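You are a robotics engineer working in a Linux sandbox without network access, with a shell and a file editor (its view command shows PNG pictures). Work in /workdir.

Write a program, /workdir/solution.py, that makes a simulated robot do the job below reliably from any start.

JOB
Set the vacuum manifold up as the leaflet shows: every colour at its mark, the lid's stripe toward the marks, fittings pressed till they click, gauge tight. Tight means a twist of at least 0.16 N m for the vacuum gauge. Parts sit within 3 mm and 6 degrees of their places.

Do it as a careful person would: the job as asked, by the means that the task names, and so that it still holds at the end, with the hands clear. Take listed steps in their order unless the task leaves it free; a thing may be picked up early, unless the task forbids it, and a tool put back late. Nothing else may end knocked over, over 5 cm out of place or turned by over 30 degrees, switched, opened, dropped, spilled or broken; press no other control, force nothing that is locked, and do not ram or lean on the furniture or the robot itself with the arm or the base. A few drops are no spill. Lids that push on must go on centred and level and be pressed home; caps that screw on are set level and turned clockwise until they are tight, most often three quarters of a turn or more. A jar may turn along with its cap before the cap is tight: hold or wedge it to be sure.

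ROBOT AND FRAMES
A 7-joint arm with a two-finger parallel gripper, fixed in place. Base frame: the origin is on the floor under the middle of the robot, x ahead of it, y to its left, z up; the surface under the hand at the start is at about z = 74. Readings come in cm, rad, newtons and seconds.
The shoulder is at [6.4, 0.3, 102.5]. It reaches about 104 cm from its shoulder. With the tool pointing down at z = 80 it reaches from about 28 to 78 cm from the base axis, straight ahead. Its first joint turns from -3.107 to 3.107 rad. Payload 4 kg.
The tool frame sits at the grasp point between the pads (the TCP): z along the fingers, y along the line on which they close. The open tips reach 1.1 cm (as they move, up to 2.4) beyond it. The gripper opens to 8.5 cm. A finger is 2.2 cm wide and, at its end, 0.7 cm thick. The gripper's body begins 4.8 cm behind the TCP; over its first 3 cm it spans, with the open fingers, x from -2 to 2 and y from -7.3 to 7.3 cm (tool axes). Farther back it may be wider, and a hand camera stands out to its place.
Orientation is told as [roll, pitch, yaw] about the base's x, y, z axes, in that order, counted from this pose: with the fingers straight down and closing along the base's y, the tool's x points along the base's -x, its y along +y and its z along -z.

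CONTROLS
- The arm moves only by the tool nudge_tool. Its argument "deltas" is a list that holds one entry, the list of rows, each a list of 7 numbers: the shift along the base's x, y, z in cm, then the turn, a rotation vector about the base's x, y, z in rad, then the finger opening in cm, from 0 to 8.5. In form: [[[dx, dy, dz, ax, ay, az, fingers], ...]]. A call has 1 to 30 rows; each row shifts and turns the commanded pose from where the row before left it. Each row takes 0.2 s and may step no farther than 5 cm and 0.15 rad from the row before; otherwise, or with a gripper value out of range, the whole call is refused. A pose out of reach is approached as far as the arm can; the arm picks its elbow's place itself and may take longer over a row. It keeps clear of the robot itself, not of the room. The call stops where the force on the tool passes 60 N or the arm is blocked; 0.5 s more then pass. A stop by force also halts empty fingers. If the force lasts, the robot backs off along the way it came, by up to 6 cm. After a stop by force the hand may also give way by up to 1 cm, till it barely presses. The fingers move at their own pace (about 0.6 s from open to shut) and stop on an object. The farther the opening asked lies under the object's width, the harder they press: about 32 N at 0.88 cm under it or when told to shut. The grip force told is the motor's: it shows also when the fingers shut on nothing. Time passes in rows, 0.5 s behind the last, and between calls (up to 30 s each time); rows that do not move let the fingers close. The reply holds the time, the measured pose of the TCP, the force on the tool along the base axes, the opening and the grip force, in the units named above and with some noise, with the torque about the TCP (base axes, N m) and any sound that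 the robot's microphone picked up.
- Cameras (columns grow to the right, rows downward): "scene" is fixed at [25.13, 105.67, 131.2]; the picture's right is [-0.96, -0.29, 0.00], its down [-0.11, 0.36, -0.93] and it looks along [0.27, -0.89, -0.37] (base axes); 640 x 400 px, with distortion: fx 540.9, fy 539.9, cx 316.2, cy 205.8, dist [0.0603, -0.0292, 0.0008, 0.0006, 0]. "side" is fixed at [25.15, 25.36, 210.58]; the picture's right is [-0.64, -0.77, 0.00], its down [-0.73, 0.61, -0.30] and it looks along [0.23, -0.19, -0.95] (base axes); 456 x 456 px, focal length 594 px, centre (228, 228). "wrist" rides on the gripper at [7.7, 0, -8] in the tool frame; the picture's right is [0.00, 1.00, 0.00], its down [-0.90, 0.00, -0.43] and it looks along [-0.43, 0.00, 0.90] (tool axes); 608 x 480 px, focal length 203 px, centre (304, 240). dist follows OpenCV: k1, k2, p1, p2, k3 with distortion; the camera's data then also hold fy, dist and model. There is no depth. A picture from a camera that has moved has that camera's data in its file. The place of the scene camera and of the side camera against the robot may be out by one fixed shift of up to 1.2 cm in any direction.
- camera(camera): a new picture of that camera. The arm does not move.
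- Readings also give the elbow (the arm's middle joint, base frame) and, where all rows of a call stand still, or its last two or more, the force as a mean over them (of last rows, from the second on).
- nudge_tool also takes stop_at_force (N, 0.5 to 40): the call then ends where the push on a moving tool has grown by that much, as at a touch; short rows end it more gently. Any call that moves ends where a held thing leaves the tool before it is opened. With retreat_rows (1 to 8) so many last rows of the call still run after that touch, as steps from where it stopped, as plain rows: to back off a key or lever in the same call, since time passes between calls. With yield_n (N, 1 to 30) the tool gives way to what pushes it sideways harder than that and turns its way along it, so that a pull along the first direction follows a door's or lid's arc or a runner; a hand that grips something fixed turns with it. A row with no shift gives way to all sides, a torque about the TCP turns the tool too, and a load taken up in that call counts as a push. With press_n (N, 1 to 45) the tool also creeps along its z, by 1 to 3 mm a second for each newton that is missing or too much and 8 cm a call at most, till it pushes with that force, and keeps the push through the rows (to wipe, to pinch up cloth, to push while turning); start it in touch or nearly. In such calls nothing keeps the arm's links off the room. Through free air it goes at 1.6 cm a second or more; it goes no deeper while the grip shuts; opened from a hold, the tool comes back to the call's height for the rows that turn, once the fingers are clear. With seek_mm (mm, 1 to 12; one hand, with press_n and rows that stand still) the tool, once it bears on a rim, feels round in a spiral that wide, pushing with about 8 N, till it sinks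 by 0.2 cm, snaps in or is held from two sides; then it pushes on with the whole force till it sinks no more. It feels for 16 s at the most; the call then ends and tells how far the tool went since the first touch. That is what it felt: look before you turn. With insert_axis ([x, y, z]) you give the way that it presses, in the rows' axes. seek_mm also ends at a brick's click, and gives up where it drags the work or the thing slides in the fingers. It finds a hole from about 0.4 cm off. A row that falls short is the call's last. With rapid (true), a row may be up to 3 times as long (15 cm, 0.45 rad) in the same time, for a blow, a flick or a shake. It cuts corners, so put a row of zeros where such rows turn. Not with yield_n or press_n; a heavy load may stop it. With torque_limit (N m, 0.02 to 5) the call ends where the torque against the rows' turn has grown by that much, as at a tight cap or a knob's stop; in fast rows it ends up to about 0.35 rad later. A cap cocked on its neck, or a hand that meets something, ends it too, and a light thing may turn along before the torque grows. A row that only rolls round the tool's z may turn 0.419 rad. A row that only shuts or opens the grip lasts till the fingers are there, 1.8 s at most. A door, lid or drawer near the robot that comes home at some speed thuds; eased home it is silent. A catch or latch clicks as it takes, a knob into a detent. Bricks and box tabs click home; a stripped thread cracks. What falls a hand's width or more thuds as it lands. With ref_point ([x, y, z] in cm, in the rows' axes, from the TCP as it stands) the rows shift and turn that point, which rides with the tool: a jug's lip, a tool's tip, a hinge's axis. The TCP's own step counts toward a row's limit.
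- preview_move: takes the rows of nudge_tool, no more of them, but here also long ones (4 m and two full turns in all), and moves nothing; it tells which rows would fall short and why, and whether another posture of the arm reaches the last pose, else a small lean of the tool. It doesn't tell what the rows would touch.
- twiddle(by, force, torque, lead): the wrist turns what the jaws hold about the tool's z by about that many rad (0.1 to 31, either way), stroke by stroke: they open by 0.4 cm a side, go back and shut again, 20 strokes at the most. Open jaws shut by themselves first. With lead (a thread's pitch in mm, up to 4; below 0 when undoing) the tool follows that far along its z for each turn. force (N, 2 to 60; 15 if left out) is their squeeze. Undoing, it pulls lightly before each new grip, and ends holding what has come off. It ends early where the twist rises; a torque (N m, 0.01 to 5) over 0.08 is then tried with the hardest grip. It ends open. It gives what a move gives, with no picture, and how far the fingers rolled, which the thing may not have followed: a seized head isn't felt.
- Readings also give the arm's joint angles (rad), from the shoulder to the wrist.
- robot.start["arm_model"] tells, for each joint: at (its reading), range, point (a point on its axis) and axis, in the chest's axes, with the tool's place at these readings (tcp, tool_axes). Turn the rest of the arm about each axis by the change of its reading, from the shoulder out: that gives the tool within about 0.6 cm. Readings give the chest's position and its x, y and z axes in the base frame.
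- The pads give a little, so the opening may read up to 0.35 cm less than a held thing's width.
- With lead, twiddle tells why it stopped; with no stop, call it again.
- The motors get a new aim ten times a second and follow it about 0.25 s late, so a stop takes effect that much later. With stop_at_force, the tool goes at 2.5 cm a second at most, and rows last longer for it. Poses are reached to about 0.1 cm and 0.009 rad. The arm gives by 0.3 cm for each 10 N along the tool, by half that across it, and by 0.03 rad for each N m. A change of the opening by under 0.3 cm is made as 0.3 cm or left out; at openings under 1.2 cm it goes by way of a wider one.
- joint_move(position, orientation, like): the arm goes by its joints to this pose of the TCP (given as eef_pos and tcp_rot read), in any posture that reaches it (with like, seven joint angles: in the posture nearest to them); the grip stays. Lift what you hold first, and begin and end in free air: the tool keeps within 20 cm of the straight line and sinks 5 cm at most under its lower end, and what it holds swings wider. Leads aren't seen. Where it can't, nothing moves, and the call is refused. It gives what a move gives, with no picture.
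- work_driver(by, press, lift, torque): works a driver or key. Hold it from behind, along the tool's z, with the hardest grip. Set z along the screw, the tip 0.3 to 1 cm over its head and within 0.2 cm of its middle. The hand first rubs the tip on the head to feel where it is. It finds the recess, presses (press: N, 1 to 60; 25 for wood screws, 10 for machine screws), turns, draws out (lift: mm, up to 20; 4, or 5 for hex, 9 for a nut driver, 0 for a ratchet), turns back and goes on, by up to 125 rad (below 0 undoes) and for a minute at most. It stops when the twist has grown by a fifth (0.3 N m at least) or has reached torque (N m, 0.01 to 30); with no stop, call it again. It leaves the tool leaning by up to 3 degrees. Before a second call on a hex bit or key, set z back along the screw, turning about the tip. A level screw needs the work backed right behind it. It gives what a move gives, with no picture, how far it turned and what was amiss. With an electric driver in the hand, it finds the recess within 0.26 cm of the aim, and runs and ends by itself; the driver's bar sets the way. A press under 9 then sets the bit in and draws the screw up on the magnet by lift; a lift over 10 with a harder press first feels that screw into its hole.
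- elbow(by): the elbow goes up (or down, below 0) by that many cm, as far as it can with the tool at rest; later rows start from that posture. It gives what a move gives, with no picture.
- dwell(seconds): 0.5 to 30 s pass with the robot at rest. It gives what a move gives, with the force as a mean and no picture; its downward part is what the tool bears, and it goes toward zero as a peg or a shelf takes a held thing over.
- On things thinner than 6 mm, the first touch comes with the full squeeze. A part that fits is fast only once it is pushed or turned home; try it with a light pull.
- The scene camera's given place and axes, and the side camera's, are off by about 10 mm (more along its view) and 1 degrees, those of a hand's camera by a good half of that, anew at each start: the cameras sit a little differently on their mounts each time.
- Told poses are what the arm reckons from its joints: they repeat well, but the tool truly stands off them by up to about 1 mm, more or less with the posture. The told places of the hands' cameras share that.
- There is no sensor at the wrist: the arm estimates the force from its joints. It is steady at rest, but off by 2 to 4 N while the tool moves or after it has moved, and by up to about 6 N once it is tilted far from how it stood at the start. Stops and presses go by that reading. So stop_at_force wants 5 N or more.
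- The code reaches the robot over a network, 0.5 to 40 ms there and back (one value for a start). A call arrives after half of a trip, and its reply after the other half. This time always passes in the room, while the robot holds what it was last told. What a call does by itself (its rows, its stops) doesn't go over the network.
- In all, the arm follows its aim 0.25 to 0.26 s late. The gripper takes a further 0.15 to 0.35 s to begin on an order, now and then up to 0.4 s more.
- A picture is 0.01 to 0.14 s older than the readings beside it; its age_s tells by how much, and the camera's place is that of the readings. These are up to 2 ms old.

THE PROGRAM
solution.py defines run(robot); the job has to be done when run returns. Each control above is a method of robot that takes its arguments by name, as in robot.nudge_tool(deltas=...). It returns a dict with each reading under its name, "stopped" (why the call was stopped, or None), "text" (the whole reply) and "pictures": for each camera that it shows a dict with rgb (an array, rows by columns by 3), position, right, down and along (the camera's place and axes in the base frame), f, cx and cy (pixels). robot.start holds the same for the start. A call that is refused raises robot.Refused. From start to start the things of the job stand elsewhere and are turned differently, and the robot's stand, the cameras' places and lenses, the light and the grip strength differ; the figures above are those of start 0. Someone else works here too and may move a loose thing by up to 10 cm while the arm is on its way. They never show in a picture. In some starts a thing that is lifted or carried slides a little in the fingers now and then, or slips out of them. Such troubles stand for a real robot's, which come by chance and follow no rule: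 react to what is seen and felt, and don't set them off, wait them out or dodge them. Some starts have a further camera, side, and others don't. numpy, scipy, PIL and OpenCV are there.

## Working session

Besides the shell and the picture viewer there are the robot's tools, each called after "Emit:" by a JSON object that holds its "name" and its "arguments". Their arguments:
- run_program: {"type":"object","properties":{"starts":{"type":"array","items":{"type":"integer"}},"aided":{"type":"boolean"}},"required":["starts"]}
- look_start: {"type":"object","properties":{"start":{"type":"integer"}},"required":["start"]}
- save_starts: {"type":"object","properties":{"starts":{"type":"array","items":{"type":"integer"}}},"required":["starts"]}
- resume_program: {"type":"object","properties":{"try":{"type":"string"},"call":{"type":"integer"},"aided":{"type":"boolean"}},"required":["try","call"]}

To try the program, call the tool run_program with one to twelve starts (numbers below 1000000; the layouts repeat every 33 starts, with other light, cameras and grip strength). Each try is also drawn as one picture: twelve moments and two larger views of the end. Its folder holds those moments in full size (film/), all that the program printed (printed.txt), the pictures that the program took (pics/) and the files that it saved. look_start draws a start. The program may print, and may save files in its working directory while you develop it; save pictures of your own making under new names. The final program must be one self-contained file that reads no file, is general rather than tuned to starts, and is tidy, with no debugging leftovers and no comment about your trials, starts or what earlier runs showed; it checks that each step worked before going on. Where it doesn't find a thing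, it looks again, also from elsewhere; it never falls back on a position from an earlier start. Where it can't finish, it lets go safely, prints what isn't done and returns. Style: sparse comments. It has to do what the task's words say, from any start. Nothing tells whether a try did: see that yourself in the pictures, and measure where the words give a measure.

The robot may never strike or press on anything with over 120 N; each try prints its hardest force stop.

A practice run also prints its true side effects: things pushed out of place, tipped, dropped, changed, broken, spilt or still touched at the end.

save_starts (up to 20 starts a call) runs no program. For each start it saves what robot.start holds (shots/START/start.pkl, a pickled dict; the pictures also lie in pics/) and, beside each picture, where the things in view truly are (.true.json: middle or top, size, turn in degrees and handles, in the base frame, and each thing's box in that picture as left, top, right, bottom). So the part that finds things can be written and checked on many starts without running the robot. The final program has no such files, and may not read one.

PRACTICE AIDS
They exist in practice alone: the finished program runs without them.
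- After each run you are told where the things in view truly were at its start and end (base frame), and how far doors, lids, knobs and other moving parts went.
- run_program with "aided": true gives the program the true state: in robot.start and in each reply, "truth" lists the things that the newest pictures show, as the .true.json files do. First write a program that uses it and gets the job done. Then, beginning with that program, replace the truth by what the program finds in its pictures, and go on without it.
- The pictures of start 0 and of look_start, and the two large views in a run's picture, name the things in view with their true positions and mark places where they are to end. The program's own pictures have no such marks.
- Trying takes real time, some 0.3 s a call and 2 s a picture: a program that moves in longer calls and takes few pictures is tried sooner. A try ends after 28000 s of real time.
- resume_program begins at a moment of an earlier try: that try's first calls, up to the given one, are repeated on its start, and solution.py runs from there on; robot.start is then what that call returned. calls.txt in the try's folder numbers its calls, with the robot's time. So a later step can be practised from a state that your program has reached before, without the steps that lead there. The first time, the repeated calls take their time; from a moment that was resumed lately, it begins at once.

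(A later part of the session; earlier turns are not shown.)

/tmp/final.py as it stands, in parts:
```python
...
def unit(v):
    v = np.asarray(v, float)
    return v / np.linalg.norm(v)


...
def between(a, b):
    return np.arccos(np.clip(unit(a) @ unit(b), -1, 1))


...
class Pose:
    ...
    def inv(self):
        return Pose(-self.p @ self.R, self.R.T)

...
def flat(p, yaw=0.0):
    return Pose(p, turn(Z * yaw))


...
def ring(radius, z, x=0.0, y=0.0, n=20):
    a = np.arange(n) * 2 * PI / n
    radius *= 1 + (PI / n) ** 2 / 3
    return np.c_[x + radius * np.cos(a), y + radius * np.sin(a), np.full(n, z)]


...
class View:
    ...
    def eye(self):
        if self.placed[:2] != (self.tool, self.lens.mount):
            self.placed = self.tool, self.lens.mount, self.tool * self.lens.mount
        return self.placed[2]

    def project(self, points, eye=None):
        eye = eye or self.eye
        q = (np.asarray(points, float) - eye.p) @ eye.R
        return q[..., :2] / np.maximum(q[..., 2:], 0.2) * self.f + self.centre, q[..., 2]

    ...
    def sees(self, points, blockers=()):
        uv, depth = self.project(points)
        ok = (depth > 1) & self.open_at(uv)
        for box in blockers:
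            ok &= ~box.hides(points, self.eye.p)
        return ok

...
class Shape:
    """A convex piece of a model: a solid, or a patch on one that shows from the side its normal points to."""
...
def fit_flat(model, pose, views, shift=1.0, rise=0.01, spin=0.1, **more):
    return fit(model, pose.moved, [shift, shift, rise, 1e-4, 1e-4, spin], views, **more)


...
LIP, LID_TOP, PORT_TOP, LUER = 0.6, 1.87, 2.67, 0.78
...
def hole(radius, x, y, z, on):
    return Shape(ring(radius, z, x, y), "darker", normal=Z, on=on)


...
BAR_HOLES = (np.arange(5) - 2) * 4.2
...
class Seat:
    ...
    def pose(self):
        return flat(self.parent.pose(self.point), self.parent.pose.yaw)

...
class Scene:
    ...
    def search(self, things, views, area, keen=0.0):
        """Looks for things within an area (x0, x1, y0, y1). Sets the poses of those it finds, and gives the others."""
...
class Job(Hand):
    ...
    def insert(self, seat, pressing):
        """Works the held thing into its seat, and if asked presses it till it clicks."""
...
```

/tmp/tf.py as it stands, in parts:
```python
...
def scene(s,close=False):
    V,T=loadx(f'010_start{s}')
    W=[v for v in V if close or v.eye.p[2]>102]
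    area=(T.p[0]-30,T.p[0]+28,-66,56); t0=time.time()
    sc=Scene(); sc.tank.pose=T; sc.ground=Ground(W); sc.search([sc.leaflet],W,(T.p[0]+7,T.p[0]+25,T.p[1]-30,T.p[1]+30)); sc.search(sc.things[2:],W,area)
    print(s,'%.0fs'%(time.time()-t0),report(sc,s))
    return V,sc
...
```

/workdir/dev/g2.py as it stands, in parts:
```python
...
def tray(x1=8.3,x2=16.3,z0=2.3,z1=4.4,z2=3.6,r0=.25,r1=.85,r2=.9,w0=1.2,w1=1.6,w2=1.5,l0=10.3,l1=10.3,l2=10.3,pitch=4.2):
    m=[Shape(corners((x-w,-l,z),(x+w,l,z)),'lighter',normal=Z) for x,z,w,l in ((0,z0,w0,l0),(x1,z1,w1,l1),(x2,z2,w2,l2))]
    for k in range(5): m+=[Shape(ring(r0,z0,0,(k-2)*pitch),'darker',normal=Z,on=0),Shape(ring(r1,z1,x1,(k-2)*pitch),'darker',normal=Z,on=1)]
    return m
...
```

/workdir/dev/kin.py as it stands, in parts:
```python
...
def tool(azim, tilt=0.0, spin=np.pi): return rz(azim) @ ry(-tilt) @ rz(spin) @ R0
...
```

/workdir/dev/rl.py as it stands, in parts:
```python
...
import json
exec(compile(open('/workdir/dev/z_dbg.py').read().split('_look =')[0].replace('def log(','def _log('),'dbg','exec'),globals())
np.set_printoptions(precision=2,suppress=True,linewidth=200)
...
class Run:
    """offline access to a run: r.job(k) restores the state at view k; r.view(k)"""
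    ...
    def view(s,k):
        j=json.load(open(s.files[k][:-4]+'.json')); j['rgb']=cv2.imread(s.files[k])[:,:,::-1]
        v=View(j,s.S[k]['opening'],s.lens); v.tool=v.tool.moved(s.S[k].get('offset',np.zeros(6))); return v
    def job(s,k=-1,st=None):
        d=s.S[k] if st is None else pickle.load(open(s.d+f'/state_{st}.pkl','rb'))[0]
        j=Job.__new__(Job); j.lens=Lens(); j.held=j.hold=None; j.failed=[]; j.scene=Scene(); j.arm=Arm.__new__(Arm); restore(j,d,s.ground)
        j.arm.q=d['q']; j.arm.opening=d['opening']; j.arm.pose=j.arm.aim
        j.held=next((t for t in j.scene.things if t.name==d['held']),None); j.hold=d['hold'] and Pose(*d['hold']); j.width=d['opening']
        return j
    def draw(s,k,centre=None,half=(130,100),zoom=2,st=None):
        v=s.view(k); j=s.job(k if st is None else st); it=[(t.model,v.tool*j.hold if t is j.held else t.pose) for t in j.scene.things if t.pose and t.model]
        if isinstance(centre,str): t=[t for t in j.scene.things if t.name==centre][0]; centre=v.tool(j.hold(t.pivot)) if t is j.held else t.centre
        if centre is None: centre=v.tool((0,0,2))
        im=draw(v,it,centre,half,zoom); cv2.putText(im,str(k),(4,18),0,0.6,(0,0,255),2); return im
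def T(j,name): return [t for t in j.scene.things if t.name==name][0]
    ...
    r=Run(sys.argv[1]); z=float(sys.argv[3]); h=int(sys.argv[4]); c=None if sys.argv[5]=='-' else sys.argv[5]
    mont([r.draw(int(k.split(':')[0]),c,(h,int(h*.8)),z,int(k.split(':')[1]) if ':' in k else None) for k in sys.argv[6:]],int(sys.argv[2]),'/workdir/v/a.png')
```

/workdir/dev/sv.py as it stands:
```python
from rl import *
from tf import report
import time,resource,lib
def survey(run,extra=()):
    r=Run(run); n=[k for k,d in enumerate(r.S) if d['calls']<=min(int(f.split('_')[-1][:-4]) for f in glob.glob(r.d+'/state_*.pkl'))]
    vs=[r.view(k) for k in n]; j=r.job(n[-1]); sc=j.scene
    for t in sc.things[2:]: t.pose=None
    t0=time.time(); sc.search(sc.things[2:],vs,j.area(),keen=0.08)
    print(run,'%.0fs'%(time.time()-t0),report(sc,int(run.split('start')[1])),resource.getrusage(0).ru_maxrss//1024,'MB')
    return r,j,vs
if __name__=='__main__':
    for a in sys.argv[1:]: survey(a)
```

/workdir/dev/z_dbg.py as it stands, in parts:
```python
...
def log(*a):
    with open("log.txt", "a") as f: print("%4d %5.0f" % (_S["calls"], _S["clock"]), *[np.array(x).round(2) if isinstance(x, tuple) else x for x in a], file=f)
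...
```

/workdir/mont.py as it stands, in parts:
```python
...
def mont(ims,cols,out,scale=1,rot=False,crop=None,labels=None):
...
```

View /workdir/v/b.png

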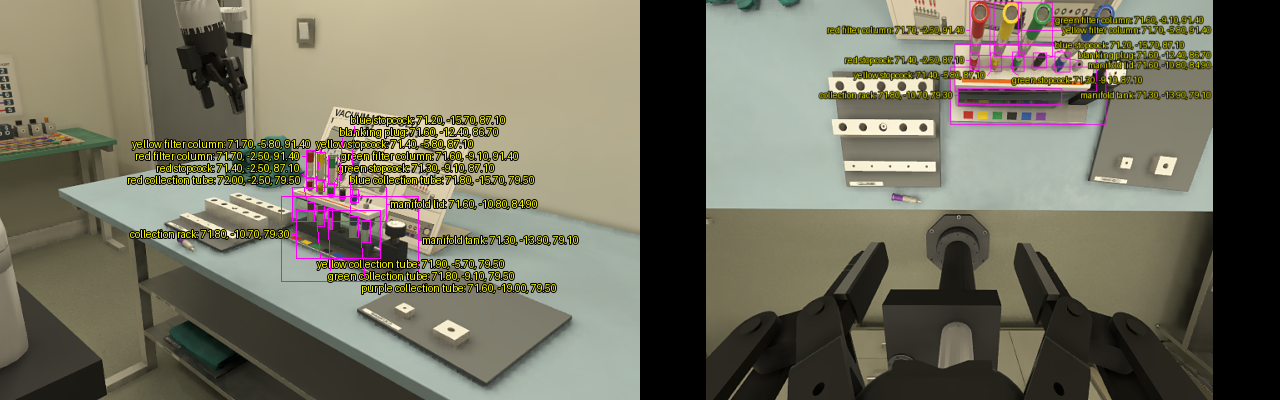

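```bash
cd /workdir/dev; cat > /tmp/d3.py <<'E'
import sys; sys.path.insert(0,'/workdir/dev')
from rl import *
r=Run('036_start52'); j=r.job(16); tray=j.scene.parts_tray.pose; c=tray((8,0,4.45)); print(c)
ks=[k for k in list(range(5,16))+list(range(246,295)) if r.view(k).sees(c[None])[0]]
ks=sorted(ks,key=lambda k:np.linalg.norm(r.view(k).eye.p-c))[:12]
ims=[]
for k in ks:
    v=r.view(k); uv=v.project(c)[0]; im=cv2.warpAffine((v.rgb*255).clip(0,255).astype(np.uint8)[:,:,::-1].copy(),np.c_[5*np.eye(2),150-5*uv],(300,300),flags=cv2.INTER_CUBIC)
    d=v.eye.p-c; cv2.putText(im,'%d d%.0f a%.0f'%(k,np.linalg.norm(d),np.degrees(between(d,Z))),(4,18),0,0.6,(0,0,255),2); ims.append(im)
mont(ims,4,'/workdir/v/a.png')
E
python3 /tmp/d3.py
```

```text
[63.84 15.5  78.43]
```

View /workdir/v/a.png

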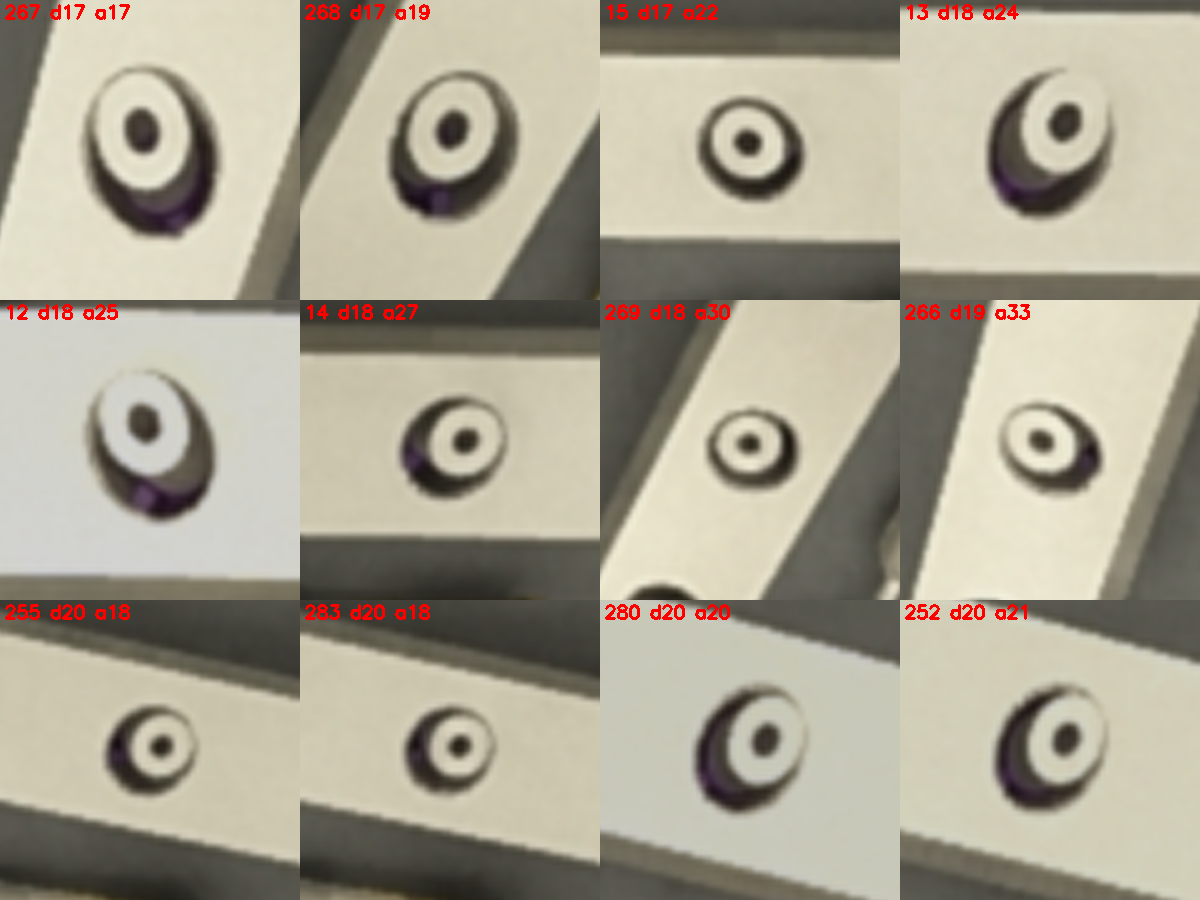

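```bash
cd /workdir/dev; cat >> /tmp/d3.py <<'E'
V=[r.view(k) for k in ks]
top=[Shape(ring(0.575,3.18),"lighter",normal=Z),hole(0.23,0,0,3.18,on=0)]
f=fit_flat(top,flat(c+(0.15-3.18)*Z),V,shift=0.3,rise=0.3,spin=1e-4,reaches=(3,2,1.5)); print('head',f.score,f.count,tray.inv()(f.pose((0,0,3.18))))
f2=fit_flat(top[1:] and [Shape(ring(0.23,3.18),"darker",normal=Z)],f.pose,V,shift=0.3,rise=0.3,spin=1e-4,reaches=(2,1.5)); print('bore',f2.score,f2.count,tray.inv()(f2.pose((0,0,3.18))))
for y in BAR_HOLES:
    g=fit_flat([Shape(ring(0.8,0),"darker",normal=Z)],flat(tray((8,y,4.45))),V,shift=0.3,rise=0.3,spin=1e-4,reaches=(3,2,1.5)); print('hole',g.score,g.count,tray.inv()(g.pose.p))
E
python3 /tmp/d3.py; cat reg.sh; ls /workdir/shots | head -50 | tr '\n' ' '; ls /workdir/shots/19 /workdir/shots/19/pics
```

```text
[63.84 15.5  78.43]
head 0.6966920985596753 406 [ 8.13 -0.12  4.56]
bore 0.608855827252414 115 [ 8.14 -0.13  4.58]
hole 0.8395459420923611 330 [ 7.99 -8.42  4.38]
hole 0.8476724246902912 371 [ 7.98 -4.21  4.37]
hole 0.7377562142406227 404 [ 8.02 -0.03  4.44]
hole 0.837110007396927 387 [7.97 4.21 4.38]
hole 0.8409406514670071 360 [7.97 8.42 4.4 ]
#!/bin/bash
(python3 sv.py 026_start{4,5,7,9} > /tmp/r1.txt 2>&1) & 
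python3 tf.py c 0 2 12 15 22 25 28 31 > /tmp/r2.txt 2>&1; wait; cat /tmp/r1.txt /tmp/r2.txt | cut -c1-200
0 1 10 11 12 13 14 15 16 17 18 19 2 20 21 22 23 24 25 26 27 28 29 3 30 31 32 4 5 6 7 8 9 /workdir/shots/19:
pics
start.pkl

/workdir/shots/19/pics:
000_scene.json
000_scene.png
000_scene.true.json
000_side.json
000_side.png
000_side.true.json
000_wrist.json
000_wrist.png
000_wrist.true.json
```

```bash
cd /workdir; python3 - <<'E'
import glob,re,numpy as np
for d in sorted(glob.glob('runs/03[56]*')):
    L=[l for l in open(d+'/log.txt') if '  look' not in l]
    ys=[]; 
    for a,b in zip(L,L[1:]):
        if ' shut ' in a and 'hold firm' in b:
            x=np.array(re.search(r'\[(.*?)\]',b).group(1).split(),float); ys.append(x[:2])
    ys=np.array(ys)
    lid=[re.search(r'refit lid ([\d.]+)',l).group(1) for l in L if re.search(r'refit lid \d',l)]
    rack=[re.search(r'refit rack ([\d.]+)',l).group(1) for l in L if re.search(r'refit rack \d',l)]
    taps=sum(' tap ' in l for l in L); 
    print(d[5:],len(ys),np.median(ys,0).round(2),np.std(ys,0).round(2),'lid',lid[:3],'rack',rack[:3],'taps',taps)
E
sed -n '/^class Lens/,/^class Shape/p' src/c_vision.py
```

```text
035_start37 21 [0.02 0.01] [0.05 0.02] lid ['0.86', '0.73'] rack ['0.65', '0.40'] taps 22
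035_start42 24 [0.   0.03] [0.04 0.02] lid ['0.77', '0.67'] rack ['0.66', '0.59'] taps 38
035_start45 29 [-0.04 -0.05] [0.06 0.03] lid ['0.66', '0.60'] rack ['0.64', '0.62', '0.53'] taps 71
035_start48 25 [0.01 0.  ] [0.03 0.01] lid ['0.84', '0.74'] rack ['0.64', '0.70', '0.59'] taps 105
035_start55 25 [ 0.02 -0.09] [0.06 0.04] lid ['0.74', '0.71', '0.68'] rack ['0.49', '0.56', '0.58'] taps 35
035_start56 6 [-0.02 -0.22] [0.07 0.04] lid [] rack ['0.11', '0.66', '0.24'] taps 0
035_start58 28 [-0.08 -0.07] [0.06 0.05] lid ['0.85', '0.75'] rack ['0.55', '0.48'] taps 41
036_start46 24 [0.01 0.08] [0.04 0.04] lid ['0.81', '0.71'] rack ['0.67', '0.52'] taps 42
036_start52 21 [0.03 0.  ] [0.04 0.01] lid ['0.81', '0.81'] rack ['0.73', '0.53'] taps 24
036_start59 27 [0.03 0.  ] [0.04 0.03] lid ['0.76', '0.72'] rack ['0.33', '0.59', '0.62'] taps 106
036_start61 25 [ 0.04 -0.05] [0.05 0.02] lid ['0.45', '0.82', '0.86'] rack ['0.60', '0.52'] taps 32
036_start66 24 [ 0.06 -0.09] [0.05 0.04] lid ['0.29', '0.83', '0.63'] rack ['0.61', '0.54'] taps 57
036_start70 8 [0.   0.11] [0.06 0.04] lid ['0.72', '0.58', '0.42'] rack ['0.51', '0.38'] taps 0
036_start89 27 [0.03 0.03] [0.06 0.02] lid ['0.79', '0.80', '0.81'] rack ['0.45', '0.71', '0.62'] taps 101
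class Lens:
    """What is learnt about the wrist camera: where it sits on the tool, how its told place differs from the arm's, and the table's colour."""

    def __init__(self):
        self.mount, self.table, self.gain, self.offsets = MOUNT, None, 1.0, []

    def learn_colour(self, view, raw):
        x, y = np.meshgrid(np.arange(45.0, 85), np.arange(-50.0, 60))
        uv, depth = view.project(np.c_[x.ravel(), y.ravel(), np.full(x.size, TABLE)])
        c = look_up(raw, uv[(depth > 0) & view.open_at(uv)])
        c = c[c.mean(1) > 0.4 * np.percentile(c.mean(1), 90)]
        c = c[c[:, 2] / c[:, 0] > np.median(c[:, 2] / c[:, 0])]
        chroma = c / c[:, 1:2]
        centre = np.median(chroma, 0)
        for _ in range(5):
            centre = np.median(chroma[np.abs(chroma - centre).max(1) < 0.04], 0)
        self.table = centre.astype(np.float32)

    def balance(self, raw):
        rgb = raw * (TABLE_RGB / TABLE_RGB[1] / self.table)
        c = cv2.resize(rgb, None, fx=0.25, fy=0.25, interpolation=cv2.INTER_AREA).reshape(-1, 3)
        c = c[c[:, 1] > 0.3]
        table = np.abs(c / c[:, 1:2] - TABLE_RGB / TABLE_RGB[1]).max(1) < 0.03
        if table.sum() > 300:
            self.gain = float(TABLE_RGB[1] / np.median(c[table, 1]))
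        return rgb * self.gain


def look_up(image, uv):
    grid = np.asarray(uv, np.float32).reshape(-1, 2)
    n = len(grid)
    grid = grid[None] if 0 < n < 30000 else np.concatenate([grid, np.zeros((1024 - n % 1024, 2), np.float32)]).reshape(-1, 1024, 2)
    out = cv2.remap(image, grid, None, cv2.INTER_LINEAR, borderMode=cv2.BORDER_REPLICATE)
    return out.reshape(-1, *image.shape[2:])[:n].reshape(np.shape(uv)[:-1] + image.shape[2:])


class View:
    def __init__(self, picture, opening, lens):
        told = Pose(picture["position"], Rotation.from_matrix(np.c_[picture["right"], picture["down"], picture["along"]]).as_matrix())
        self.tool, self.lens, self.opening = told * MOUNT.inv(), lens, opening
        self.f, self.centre = picture["f"], np.array([picture["cx"], picture["cy"]]) - 0.5
        self.rgb, self.maps, self.placed = np.asarray(picture["rgb"], np.float32) / 255, {}, (None, None, None)
        self.draw_gripper()
        if lens.table is None:
            lens.learn_colour(self, self.rgb)
        self.rgb = cv2.GaussianBlur(lens.balance(self.rgb), (0, 0), 0.6)

    @property
    def eye(self):
        if self.placed[:2] != (self.tool, self.lens.mount):
            self.placed = self.tool, self.lens.mount, self.tool * self.lens.mount
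        return self.placed[2]

    def project(self, points, eye=None):
        eye = eye or self.eye
        q = (np.asarray(points, float) - eye.p) @ eye.R
        return q[..., :2] / np.maximum(q[..., 2:], 0.2) * self.f + self.centre, q[..., 2]

    def rays(self, uv):
        uv = np.asarray(uv, float)
        return np.concatenate([(uv - self.centre) / self.f, np.ones(uv.shape[:-1] + (1,))], -1) @ self.eye.R.T

    def on_plane(self, uv, z):
        ray, o = self.rays(uv), self.eye.p
        return o + ray * (z - o[2]) / np.minimum(ray[..., 2:], -0.02)

    def draw_gripper(self):
        mask = np.ones(self.rgb.shape[:2], np.uint8)
        for solid in finger_solids(self.opening):
            uv = self.project(self.tool(solid))[0]
            cv2.fillConvexPoly(mask, cv2.convexHull(np.clip(uv, -3000, 3000).astype(np.int32)), 0)
        mask = cv2.erode(mask, np.ones((5, 5), np.uint8))
        mask[:3], mask[-3:], mask[:, :3], mask[:, -3:] = 0, 0, 0, 0
        self.free = mask

    def open_at(self, uv):
        return look_up(self.free, uv) > 0

    def sees(self, points, blockers=()):
        uv, depth = self.project(points)
        ok = (depth > 1) & self.open_at(uv)
        for box in blockers:
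            ok &= ~box.hides(points, self.eye.p)
        return ok

    def match(self, kind, uv):
        return look_up(self.share(kind), uv) * np.float32(1 / 255)

    def share(self, kind):
        """How well each pixel matches a kind of surface, from 0 to 255."""
        if kind not in self.maps:
            h, s, v = cv2.split(cv2.cvtColor(self.rgb, cv2.COLOR_RGB2HSV))
            if kind in HUES:
                hue, width = HUES[kind]
                off = np.abs((h - hue + 180) % 360 - 180)
                floor = {"yellow": 0.33, "orange": 0.33, "brass": 0.42, "purple": 0.12}.get(kind, 0.24)
                m = ramp(off, width + 5, width - 3) * ramp(s, floor, floor + 0.2) * ramp(v, 0.08, 0.16)
            elif kind == "pale":
                warm = ramp((self.rgb[..., 0] - self.rgb[..., 2]) / (v + 0.05), -0.01, 0.05)
                m = np.maximum(warm * ramp(v, 0.46, 0.6), ramp(v, 0.73, 0.79)) * ramp(s, 0.42, 0.3)
            elif kind == "table":
                off = self.rgb / (self.rgb[..., 1:2] + 0.01) - TABLE_RGB / TABLE_RGB[1]
                m = ramp(np.abs(off).max(2), 0.11, 0.06) * ramp(off[..., 0] - off[..., 2], 0.13, 0.08) * ramp(v, 0.3, 0.4) * ramp(v, 0.86, 0.8)
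            elif kind == "grey":
                m = ramp(v, 0.24, 0.3) * ramp(v, 0.6, 0.53) * ramp(s, 0.18, 0.12) * (1 - self.share("table") / 255)
            elif kind == "dark":
                v = v / np.maximum(cv2.blur(v, (81, 81)) / 0.62, 1)
                m = ramp(v, 0.34, 0.22) * ramp(s * v, 0.14, 0.08)
            else:
                m = np.ones_like(v)
            self.maps[kind] = (m * 255).astype(np.uint8)
        return self.maps[kind]


class Shape:
```

```bash
cd /workdir; python3 - <<'E'
import glob,re,numpy as np
for d in sorted(glob.glob('runs/036*')):
    L=[l for l in open(d+'/log.txt') if '  look' not in l]
    cur=None; out=[]; n=0
    for l in L+['x over ']:
        m=re.search(r'\d+ +\d+ (\w+ ?\w*) trouble',l)
        if ' over ' in l or m:
            if n: out.append('%s@%s:%d'%(''.join(w[0] for w in name.split()),at,n))
            n=0; at=l.split()[0]
        if m: name=m.group(1)
        n+=' tap ' in l
    print(d[5:],' '.join(out))
E
```

```text
036_start46 rs@332:3 bs@396:4 ps@459:5 p@528:5 ys@657:7 gs@763:3 pc@820:3 yc@879:4 gc@943:1 rc@1021:3 bc@1112:4
036_start52 rs@333:3 bs@390:3 p@449:7 ys@537:1 gs@738:1 rc@1033:2 gc@1152:2 bc@1240:1 yc@1296:4
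036_start59 rs@361:1 ys@413:4 p@479:22 p@549:22 p@619:22 gs@718:14 ps@836:5 bs@933:6 p@1006:1 rc@1083:3 yc@1146:1 gc@1208:1 pc@1264:3 bc@1352:1
036_start61 gs@340:1 p@394:5 rs@473:6 ys@568:3 bs@652:1 ps@759:3 yc@842:1 gc@903:2 bc@964:3 pc@1027:4 rc@1114:3
036_start66 rs@359:3 ys@417:7 p@489:10 gs@589:1 bs@665:1 ps@744:20 rc@881:3 pc@946:3 yc@1033:4 bc@1263:3 gc@1297:2
036_start70 
036_start89 ys@424:3 gs@488:1 ps@542:6 p@616:18 rs@739:22 rs@809:22 rs@879:16 bs@1000:4 gc@1067:1 yc@1127:2 bc@1263:2 pc@1391:1 rc@1451:3
```

```bash
cd /workdir; grep -v "  look" runs/036_start59/log.txt | awk '$1>=455 && $1<=600' | cut -c1-125 | head -60; echo; grep -v "  look" runs/036_start89/log.txt | awk '$1>=715 && $1<=830' | cut -c1-125 | head -50
```

```text
 455   833 MARK yellow stopcock True real 915
 455   833 plug trouble 0.2
 460   840   refit plug 0.46 142 [ 0.01  0.07 -0.02]
 460   840   searched ['plug'] missing []
 460   840   at [ 47.51 -25.98  74.6 ] [ 0.79  0.62 -0.  ] yaw -52.0 merit 0.80 seat [ 66.39 -12.99  85.49]
 460   840   grip cost 1.41 open 2.30 lean 37 [-1.88 -1.04  2.57] axis [-0.8  0.  -0.6] tried 1
 464   850   last look 0.85 44 aside 0.09, all 0.85 [-0.03 -0.02  0.  ]
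 467   853   at grip [ 0.01 -0.    0.01] [-1.9 -0.8  2.1] None
 468   854   shut 1.23 of 1.20 35.5 [-1.8 -1.   2.1] None
 471   857   hold firm 0.54 26 [ 0.04 -0.   -0.    0.    0.   -0.    0.   -0.   -0.  ] slid 0.74 [ 0.12  0.    0.1  -0.   -0.
 473   861   hold firm 0.51 26 [ 0.03  0.    0.   -0.    0.    0.    0.    0.   -0.  ] slid 0.56 [ 0.04  0.01  0.04 -0.   -0.
 473   861   sight tank 0.58 301 [0.01 0.03 0.   0.3 ]
 473   861   sight lid 0.72 287 [-0.13 -0.1  -0.07 -0.16]
 473   861   hover error [ 0.04 -0.31 -1.25 -0.01  0.    0.  ]
 475   862   hold firm 0.47 26 [-0.    0.03 -0.   -0.    0.    0.    0.    0.    0.  ] slid 0.64 [-0.02  0.01  0.09 -0.   -0.
 475   862   sight tank 0.56 331 [-0.05 -0.01 -0.   -0.11]
 475   862   sight lid 0.58 281 [-0.03 -0.05 -0.07 -0.18]
 475   862   hover error [-0.17 -0.04  0.01 -0.01  0.04  0.  ]
 477   863   hold firm 0.59 26 [ 0.    0.04  0.   -0.   -0.    0.    0.    0.   -0.  ] slid 0.65 [ 0.03  0.01  0.07 -0.   -0.
 477   863   sight tank 0.56 368 [-0.07  0.01  0.   -0.11]
 477   863   sight lid 0.67 289 [-0.05 -0.03 -0.05  0.11]
 477   863   hover error [-0.08 -0.07 -0.02  0.    0.   -0.  ]
 479   865   over [-0.05 -0.09  1.2 ] tilt [-0.1  0.2] F [ 0.3 -3.4  0.1]
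 480   867   tap [ 0.04 -0.04  0.73] tilt [-0.1  0.2] F [-1.3 -3.5  1.2] True
 483   871   tap [-0.07  0.05  0.73] tilt [-0.1  0.2] F [-1.3 -4.9  0. ] True
 486   875   tap [ 0.12 -0.18  0.64] tilt [-0.1  0.2] F [-2.7 -4.9 -2.1] True
 489   880   tap [0.11 0.12 0.72] tilt [-0.3  0.2] F [-1.6 -3.9  0.2] True
 492   884   tap [-0.05 -0.05  0.73] tilt [-0.4  0.1] F [-1.3 -3.9  0.2] True
 495   888   tap [-0.11  0.2   0.74] tilt [-0.4  0.1] F [-2.7 -3.1 -0.8] True
 498   892   tap [-0.02 -0.21  0.65] tilt [-0.4  0.1] F [-1.5 -2.4 -1.7] True
 501   897   tap [ 0.13 -0.09  0.72] tilt [-0.7  0.1] F [-1.3 -4.6 -0.7] True
 504   901   tap [-0.19  0.01  0.73] tilt [-0.9  0.1] F [-1.1 -2.8  0.9] True
 507   905   tap [0.09 0.23 0.73] tilt [-1.   0.1] F [-1.4 -3.4 -0.4] True
 510   909   tap [-0.29  0.11  0.72] tilt [-1.1 -0. ] F [-2.  -2.7 -0.2] True
 513   915   tap [ 0.3  -0.01 -0.02] tilt [-1.2  0. ] F [-2.2 -4.9  0.7] True
 516   921   tap [ 0.55 -0.12 -0.04] tilt [-1.5 -0.1] F [-2.6 -1.8  2.3] True
 519   926   tap [-0.28  0.27  0.73] tilt [-1.5 -0.1] F [-2.2 -4.4  0.3] True
 522   930   tap [-0.36 -0.02  0.73] tilt [-1.5 -0.1] F [-2.2 -4.2  1.5] True
 525   934   tap [-0.37  0.16  0.74] tilt [-1.5 -0.1] F [-2.1 -3.2  1.2] True
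 528   938   tap [-0.2   0.43  0.72] tilt [-1.5 -0.1] F [-0.6 -4.3  0.4] True
 531   943   tap [-0.34 -0.16  0.73] tilt [-1.9 -0.2] F [-2.  -3.1  0.8] True
 534   947   tap [-0.48  0.1   0.75] tilt [-2.3 -0.2] F [-1.1 -3.4 -0.1] True
 537   951   tap [-0.38  0.3   0.72] tilt [-2.2 -0.2] F [-1.1 -4.   0.2] True
 540   955   tap [-0.08  0.41  0.73] tilt [-2.2 -0.3] F [-2.5 -3.5  0. ] True
 543   960   tap [-0.08 -0.14  0.74] tilt [-2.3 -0.2] F [-1.  -3.3  0.4] True
 545   961   hold firm 0.68 27 [-0.02  0.01  0.   -0.   -0.    0.    0.    0.    0.  ] slid 0.72 [-0.01 -0.    0.06 -0.   -0.
 545   961   sight tank 0.56 337 [-0.05  0.03 -0.01 -0.11]
 545   961   sight lid 0.60 288 [-0.09  0.02 -0.04 -0.1 ]
 545   961   hover error [ 0.04 -0.17 -0.37 -0.    0.04  0.  ]
 547   962   hold firm 0.60 25 [ 0.01 -0.01  0.    0.   -0.    0.    0.   -0.   -0.  ] slid 0.66 [ 0.05 -0.    0.07  0.   -0.
 547   962   sight tank 0.54 380 [-0.04  0.02 -0.01  0.26]
 547   962   sight lid 0.66 288 [-0.04 -0.09 -0.04  0.05]
 547   962   hover error [-0.07 -0.1   0.03  0.   -0.01 -0.  ]
 549   963   over [-0.01 -0.    1.24] tilt [-0.3 -0.1] F [-3.2 -3.6 -1. ]
 550   967   tap [ 0.06 -0.03 -0.03] tilt [-0.4 -0.1] F [-0.6 -5.3 -0.1] True
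 553   973   tap [ 0.24 -0.27 -0.02] tilt [-0.2 -0.4] F [-1.9 -3.2  0.4] True
 556   979   tap [ 0.03 -0.07 -0.05] tilt [-0.5 -0.4] F [-1.8 -3.   0.7] True
 559   985   tap [ 0.11  0.   -0.03] tilt [-0.6 -0.5] F [-0.2 -3.8  0.3] True
 562   991   tap [ 0.06 -0.06 -0.04] tilt [-0.5 -0.6] F [-1.6 -2.3 -0.4] True
 565   996   tap [ 0.02 -0.03 -0.05] tilt [-0.8 -0.9] F [-1.5 -2.9  0.1] True

 719  1247 red stopcock trouble 0.4
 724  1252   refit red stopcock 0.82 183 [ 0.08  0.03 -0.03]
 724  1252   at [53.68  0.57 74.61] [0.26 0.97 0.  ] yaw 165.1 merit 0.82 seat [68.58  1.66 85.49]
 724  1252   grip cost 1.07 open 2.25 lean 55 [-0.87  1.61  4.03] axis [-0.57 -0.   -0.82] tried 1
 728  1258   last look 0.69 74 aside 0.09, all 0.79 [-0.06 -0.02  0.  ]
 731  1261   at grip [-0.05 -0.    0.  ] [-0.2 -2.7  4.1] None
 732  1262   shut 1.04 of 1.15 40.8 [ 1.4 -4.   2.3] None
 735  1264   hold firm 0.42 39 [ 0.15  0.03 -0.   -0.    0.    0.    0.02  0.   -0.  ] slid 0.55 [ 0.19  0.03 -0.   -0.    0.
 737  1270   hold firm 0.41 40 [-0.02  0.03  0.   -0.   -0.    0.   -0.01  0.    0.  ] slid 0.43 [-0.01  0.04  0.02 -0.   -0.
 737  1270   sight tank 0.59 422 [-0.13  0.11 -0.03 -0.03]
 737  1270   sight lid 0.67 421 [ 0.    0.07 -0.02  0.08]
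 737  1270   hover error [-0.05 -0.04 -1.19  0.   -0.    0.  ]
 739  1272   over [-0.01 -0.01  1.23] tilt [-0.2  0.1] F [ 2.2 -1.   1.7]
 740  1274   tap [-0.03  0.05  0.73] tilt [ 0.2 -0.3] F [-1.  -2.1  2.1] True
 743  1278   tap [-0.06 -0.05  0.74] tilt [ 0.1 -0.4] F [ 0.5 -1.4 -1.2] True
 746  1282   tap [ 0.21 -0.04  0.73] tilt [-0.1 -0.5] F [ 0.9 -2.5  1.1] True
 749  1286   tap [ 0.05 -0.15  0.73] tilt [ 0.  -0.5] F [0.3 0.7 2.4] True
 752  1290   tap [0.03 0.14 0.73] tilt [ 0.  -0.5] F [ 1.1 -1.9  1.3] True
 755  1294   tap [ 0.   -0.21  0.74] tilt [-0.2 -0.6] F [ 1.  -1.  -0.4] True
 758  1299   tap [0.12 0.05 0.75] tilt [-0.4 -0.6] F [ 0.3 -0.4  1.7] True
 761  1303   tap [0.01 0.16 0.73] tilt [-0.4 -0.6] F [ 0.8 -1.8  0.8] True
 764  1307   tap [-0.12  0.08  0.72] tilt [-0.4 -0.6] F [ 1.1 -1.7 -0.9] True
 767  1311   tap [-0.06 -0.15  0.73] tilt [-0.4 -0.6] F [ 1.2 -0.3  2.2] True
 770  1315   tap [-0.05  0.3   0.73] tilt [-0.4 -0.6] F [ 0.2 -1.6 -1.5] True
 773  1320   tap [0.15 0.26 0.72] tilt [-0.4 -0.6] F [ 2.5 -0.4  0.8] True
 776  1324   tap [-0.21 -0.05  0.73] tilt [-0.4 -0.6] F [ 1.1 -1.6  2.1] True
 779  1328   tap [ 0.19 -0.27  0.73] tilt [-0.6 -0.7] F [ 2.1 -2.1  2.2] True
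 782  1333   tap [-0.14  0.23  0.72] tilt [-0.6 -0.7] F [-0.1 -0.9  1.2] True
 785  1337   tap [-0.14 -0.17  0.73] tilt [-0.6 -0.7] F [ 0.1 -0.8  1. ] True
 788  1341   tap [ 0.06 -0.06  0.73] tilt [-0.6 -0.7] F [ 0.4 -0.8  1. ] True
 791  1346   tap [ 0.   -0.27  0.73] tilt [-0.6 -0.7] F [ 1.6 -0.9  1.3] True
 794  1350   tap [0.21 0.21 0.73] tilt [-0.6 -0.7] F [ 2.4 -1.2 -0.1] True
 797  1354   tap [-0.18  0.08  0.75] tilt [-0.6 -0.7] F [ 0.3 -1.2  2. ] True
 800  1359   tap [0.27 0.15 0.71] tilt [-0.6 -0.7] F [1.4 0.8 0.8] True
 803  1363   tap [ 0.26 -0.05  0.73] tilt [-0.6 -0.7] F [-0.4 -2.3  1.4] True
 805  1364   hold firm 0.46 40 [ 0.    0.01  0.   -0.   -0.    0.   -0.    0.   -0.  ] slid 0.47 [ 0.02  0.01  0.01 -0.   -0.
 805  1364   sight tank 0.55 423 [-0.11  0.16 -0.03 -0.01]
 805  1364   sight lid 0.67 422 [-0.02  0.1  -0.04  0.18]
 805  1364   hover error [-0.02  0.37 -0.32 -0.01  0.01 -0.  ]
 807  1365   hold firm 0.45 40 [ 0.  0.  0. -0. -0.  0. -0.  0.  0.] slid 0.48 [ 0.02 -0.01  0.02  0.   -0.02 -0.    0.   -0.
 807  1365   sight tank 0.55 420 [-0.12  0.16 -0.03 -0.05]
 807  1365   sight lid 0.65 429 [-0.03 -0.01 -0.04  0.02]
 807  1365   hover error [ 0.03  0.01  0.01  0.   -0.    0.  ]
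 809  1367   over [ 0.   -0.03  1.22] tilt [0.1 0. ] F [ 1.5 -0.4 -1.3]
 810  1369   tap [-0.04  0.02  0.73] tilt [0.1 0. ] F [ 0.8 -2.5  1.7] True
 813  1373   tap [ 0.05 -0.13  0.73] tilt [-0.1 -0. ] F [ 1.1 -0.9  1.8] True
 816  1377   tap [0.14 0.22 0.72] tilt [-0.1 -0. ] F [ 0.5 -1.3  0.8] True
 819  1381   tap [0.09 0.12 0.71] tilt [-0.1 -0. ] F [ 1.3 -1.8  1.8] True
 822  1385   tap [ 0.02 -0.17  0.72] tilt [-0. -0.] F [ 0.6 -0.9 -0.1] True
 825  1390   tap [-0.03  0.22  0.71] tilt [-0.1 -0. ] F [ 0.6 -0.2  0.6] True
```

```bash
cd /workdir; grep -v "  look" runs/036_start89/log.txt | awk '$1>=870 && $1<=935' | cut -c1-100 | tail -22; awk '$1>=470 && $1<=620 && /  look/{printf "%s:%s ", $1,$NF}' runs/036_start59/log.txt; echo;  awk '$1>=730 && $1<=880 && /  look/{printf "%s:%s ", $1,$NF}' runs/036_start89/log.txt
```

```text
 877  1458   sight lid 0.66 428 [-0.03 -0.01 -0.04 -0.09]
 877  1458   hover error [ 0.03  0.08  0.07  0.01 -0.    0.  ]
 879  1460   over [ 0.03 -0.05  1.24] tilt [ 0.3 -0. ] F [ 1.1 -3.3 -0.8]
 880  1462   tap [0.06 0.01 0.72] tilt [ 0.3 -0. ] F [-0.8 -1.   2.1] True
 883  1466   tap [ 0.02 -0.1   0.72] tilt [ 0.3 -0. ] F [ 1.2 -2.5  0.3] True
 886  1470   tap [0.05 0.06 0.71] tilt [ 0.3 -0. ] F [-1.2 -0.7  0.7] True
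 889  1474   tap [-0.08  0.1   0.72] tilt [ 0.3 -0. ] F [ 0.6 -0.5  1.5] True
 892  1478   tap [-0.14 -0.08  0.7 ] tilt [ 0.3 -0. ] F [ 0.2 -2.6  0.7] True
 895  1483   tap [0.04 0.18 0.72] tilt [ 0.3 -0. ] F [ 1.2 -1.5  2.6] True
 898  1487   tap [-0.02 -0.25  0.74] tilt [ 0.3 -0. ] F [-0.2 -1.1  2. ] True
 901  1491   tap [ 0.17 -0.13  0.72] tilt [ 0.3 -0. ] F [-0.6 -1.6  1. ] True
 904  1495   tap [-0.09  0.32  0.71] tilt [ 0.3 -0. ] F [ 1.4 -1.5  2.6] True
 907  1499   tap [0.18 0.16 0.71] tilt [ 0.3 -0. ] F [ 0.4 -1.5  2.1] True
 910  1504   tap [-0.21  0.08  0.73] tilt [ 0.3 -0. ] F [ 0.8 -0.8  1.7] True
 913  1509   tap [-0.16 -0.28 -0.05] tilt [ 0.3 -0. ] F [ 1.3 -1.4 -0.2] True
 916  1515   tap [-0.28 -0.54 -0.05] tilt [ 0.3 -0. ] F [ 0.9 -0.7  1.2] True
 919  1519   tap [0.18 0.28 0.7 ] tilt [ 0.3 -0. ] F [ 0.9 -0.8  1.7] True
 922  1524   tap [0.13 0.32 0.71] tilt [ 0.1 -0.1] F [ 1.3 -0.8  1.7] True
 925  1529   tap [0.06 0.39 0.09] tilt [ 0.3 -0. ] F [ 0.2 -1.7  3.1] True
 929  1532 red stopcock trouble 0.6
 935  1548   refit red stopcock 0.56 289 [-0.1  -0.04 -0.02]
 935  1548   at [68.77  1.77 85.57] [ 0. -0.  1.] yaw 78.7 merit 0.56 seat [68.47  1.76 85.49]
471:103 473:104 475:105 477:106 545:107 547:108 615:109 617:110 
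735:149 737:150 805:151 807:152 875:153 877:154 
```

```bash
cd /workdir/dev; cat > /tmp/d4.py <<'E'
import sys; sys.path.insert(0,'/workdir/dev')
from rl import *
ims=[]
for run,ks in (('036_start59',(103,106,107,108,109)),('036_start89',(149,150,151,154))):
    r=Run(run)
    for k in ks:
        j=r.job(k+1 if r.S[k+1]['held'] else k); v=r.view(k); j0=r.job(k)
        it=[(j.held.model,v.tool*j.hold),(j.scene.lid.model,j.scene.lid.pose)]
        im=draw(v,it,v.tool(j.hold((0,0,0.5))),(50,42),4); cv2.putText(im,str(k),(4,18),0,0.6,(0,0,255),2); ims.append(im)
mont(ims,3,'/workdir/v/a.png')
E
python3 /tmp/d4.py
```

```text
(no output)
```

View /workdir/v/a.png

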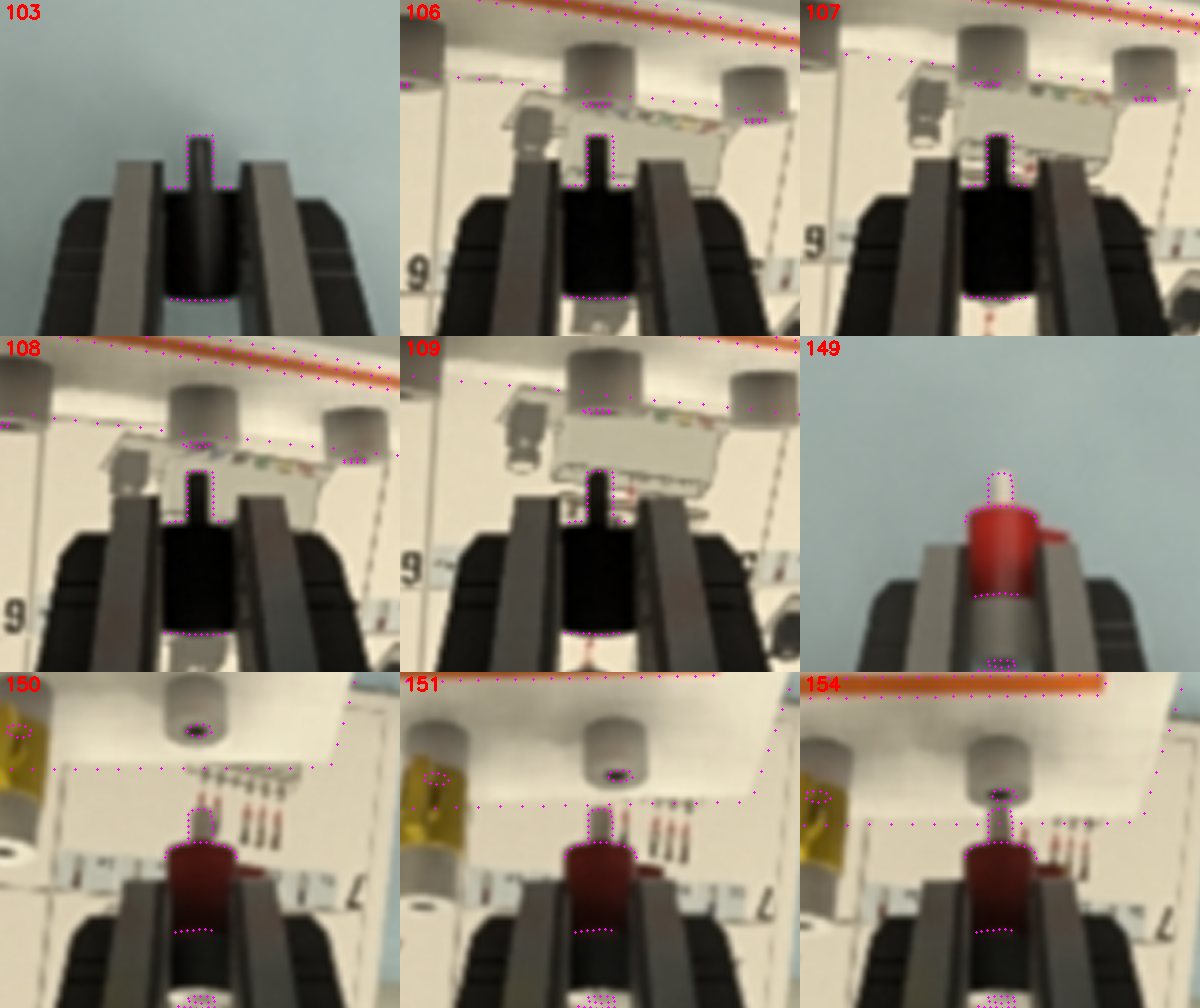

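```bash
cd /workdir/dev; cat > taps.py <<'E'
from rl import *
rows=[]
for run in sorted(os.listdir('../runs')):
    if not any(run.startswith(a) for a in sys.argv[1:]): continue
    r=Run(run); k=None; taps=[]; name=None; hovers=0
    def flush():
        if taps and taps[-1][2]<0.42 and len(taps)<22:
            j=r.job(k); t=T(j,name); eye=j.arm.aim(j.lens.mount.p); d=t.seat.pose.p+LUER*Z-eye; s=unit(d*(1,1,0)); e=np.degrees(np.arcsin(-unit(d)[2]))
            p=t.seat.pose.R@(taps[-1]*(1,1,0)); rows.append((e,p@s,p@np.cross(Z,s),len(taps),hovers,name.split()[-1][0]=='c',name=='plug'))
    for l in open(r.d+'/log.txt'):
        m=re.search(r'\d+ +\d+ (\w+ ?\w*) trouble',l)
        if m or ' over ' in l: flush(); taps=[]
        if m: name=m.group(1); hovers=0
        if 'hover error' in l: hovers+=1
        if '  look' in l and not taps: k=int(l.split()[-1])
        if ' tap ' in l: taps.append(np.array(re.search(r'\[(.*?)\]',l).group(1).split(),float))
R=np.array(rows,float)
for lo,hi in ((0,15),(15,25),(25,40),(40,90)):
  for kind,sel in (('stop',(R[:,5]==0)&(R[:,6]==0)),('plug',R[:,6]==1),('col',R[:,5]==1)):
    q=R[(R[:,0]>=lo)&(R[:,0]<hi)&sel]
    if len(q): print(lo,hi,kind,len(q),'along %.2f+-%.2f lat %.2f+-%.2f taps %.1f'%(q[:,1].mean(),q[:,1].std(),q[:,2].mean(),q[:,2].std(),q[:,3].mean()), q[:,1].round(2) if len(q)<16 else '')
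E
python3 taps.py 035 036
```

```text
0 15 stop 1 along -0.17+-0.00 lat -0.07+-0.00 taps 4.0 [-0.17]
15 25 stop 4 along 0.14+-0.11 lat 0.00+-0.05 taps 6.2 [0.06 0.02 0.29 0.18]
25 40 stop 24 along 0.08+-0.10 lat 0.02+-0.05 taps 3.9 
25 40 plug 6 along 0.08+-0.12 lat 0.01+-0.03 taps 5.7 [ 0.06 -0.06  0.3   0.01  0.18  0.02]
40 90 stop 29 along 0.04+-0.09 lat -0.01+-0.09 taps 4.3 
40 90 plug 7 along 0.15+-0.20 lat -0.01+-0.08 taps 9.3 [ 0.15 -0.02  0.45  0.43  0.01  0.14 -0.1 ]
40 90 col 46 along 0.02+-0.09 lat 0.01+-0.05 taps 3.1 
```

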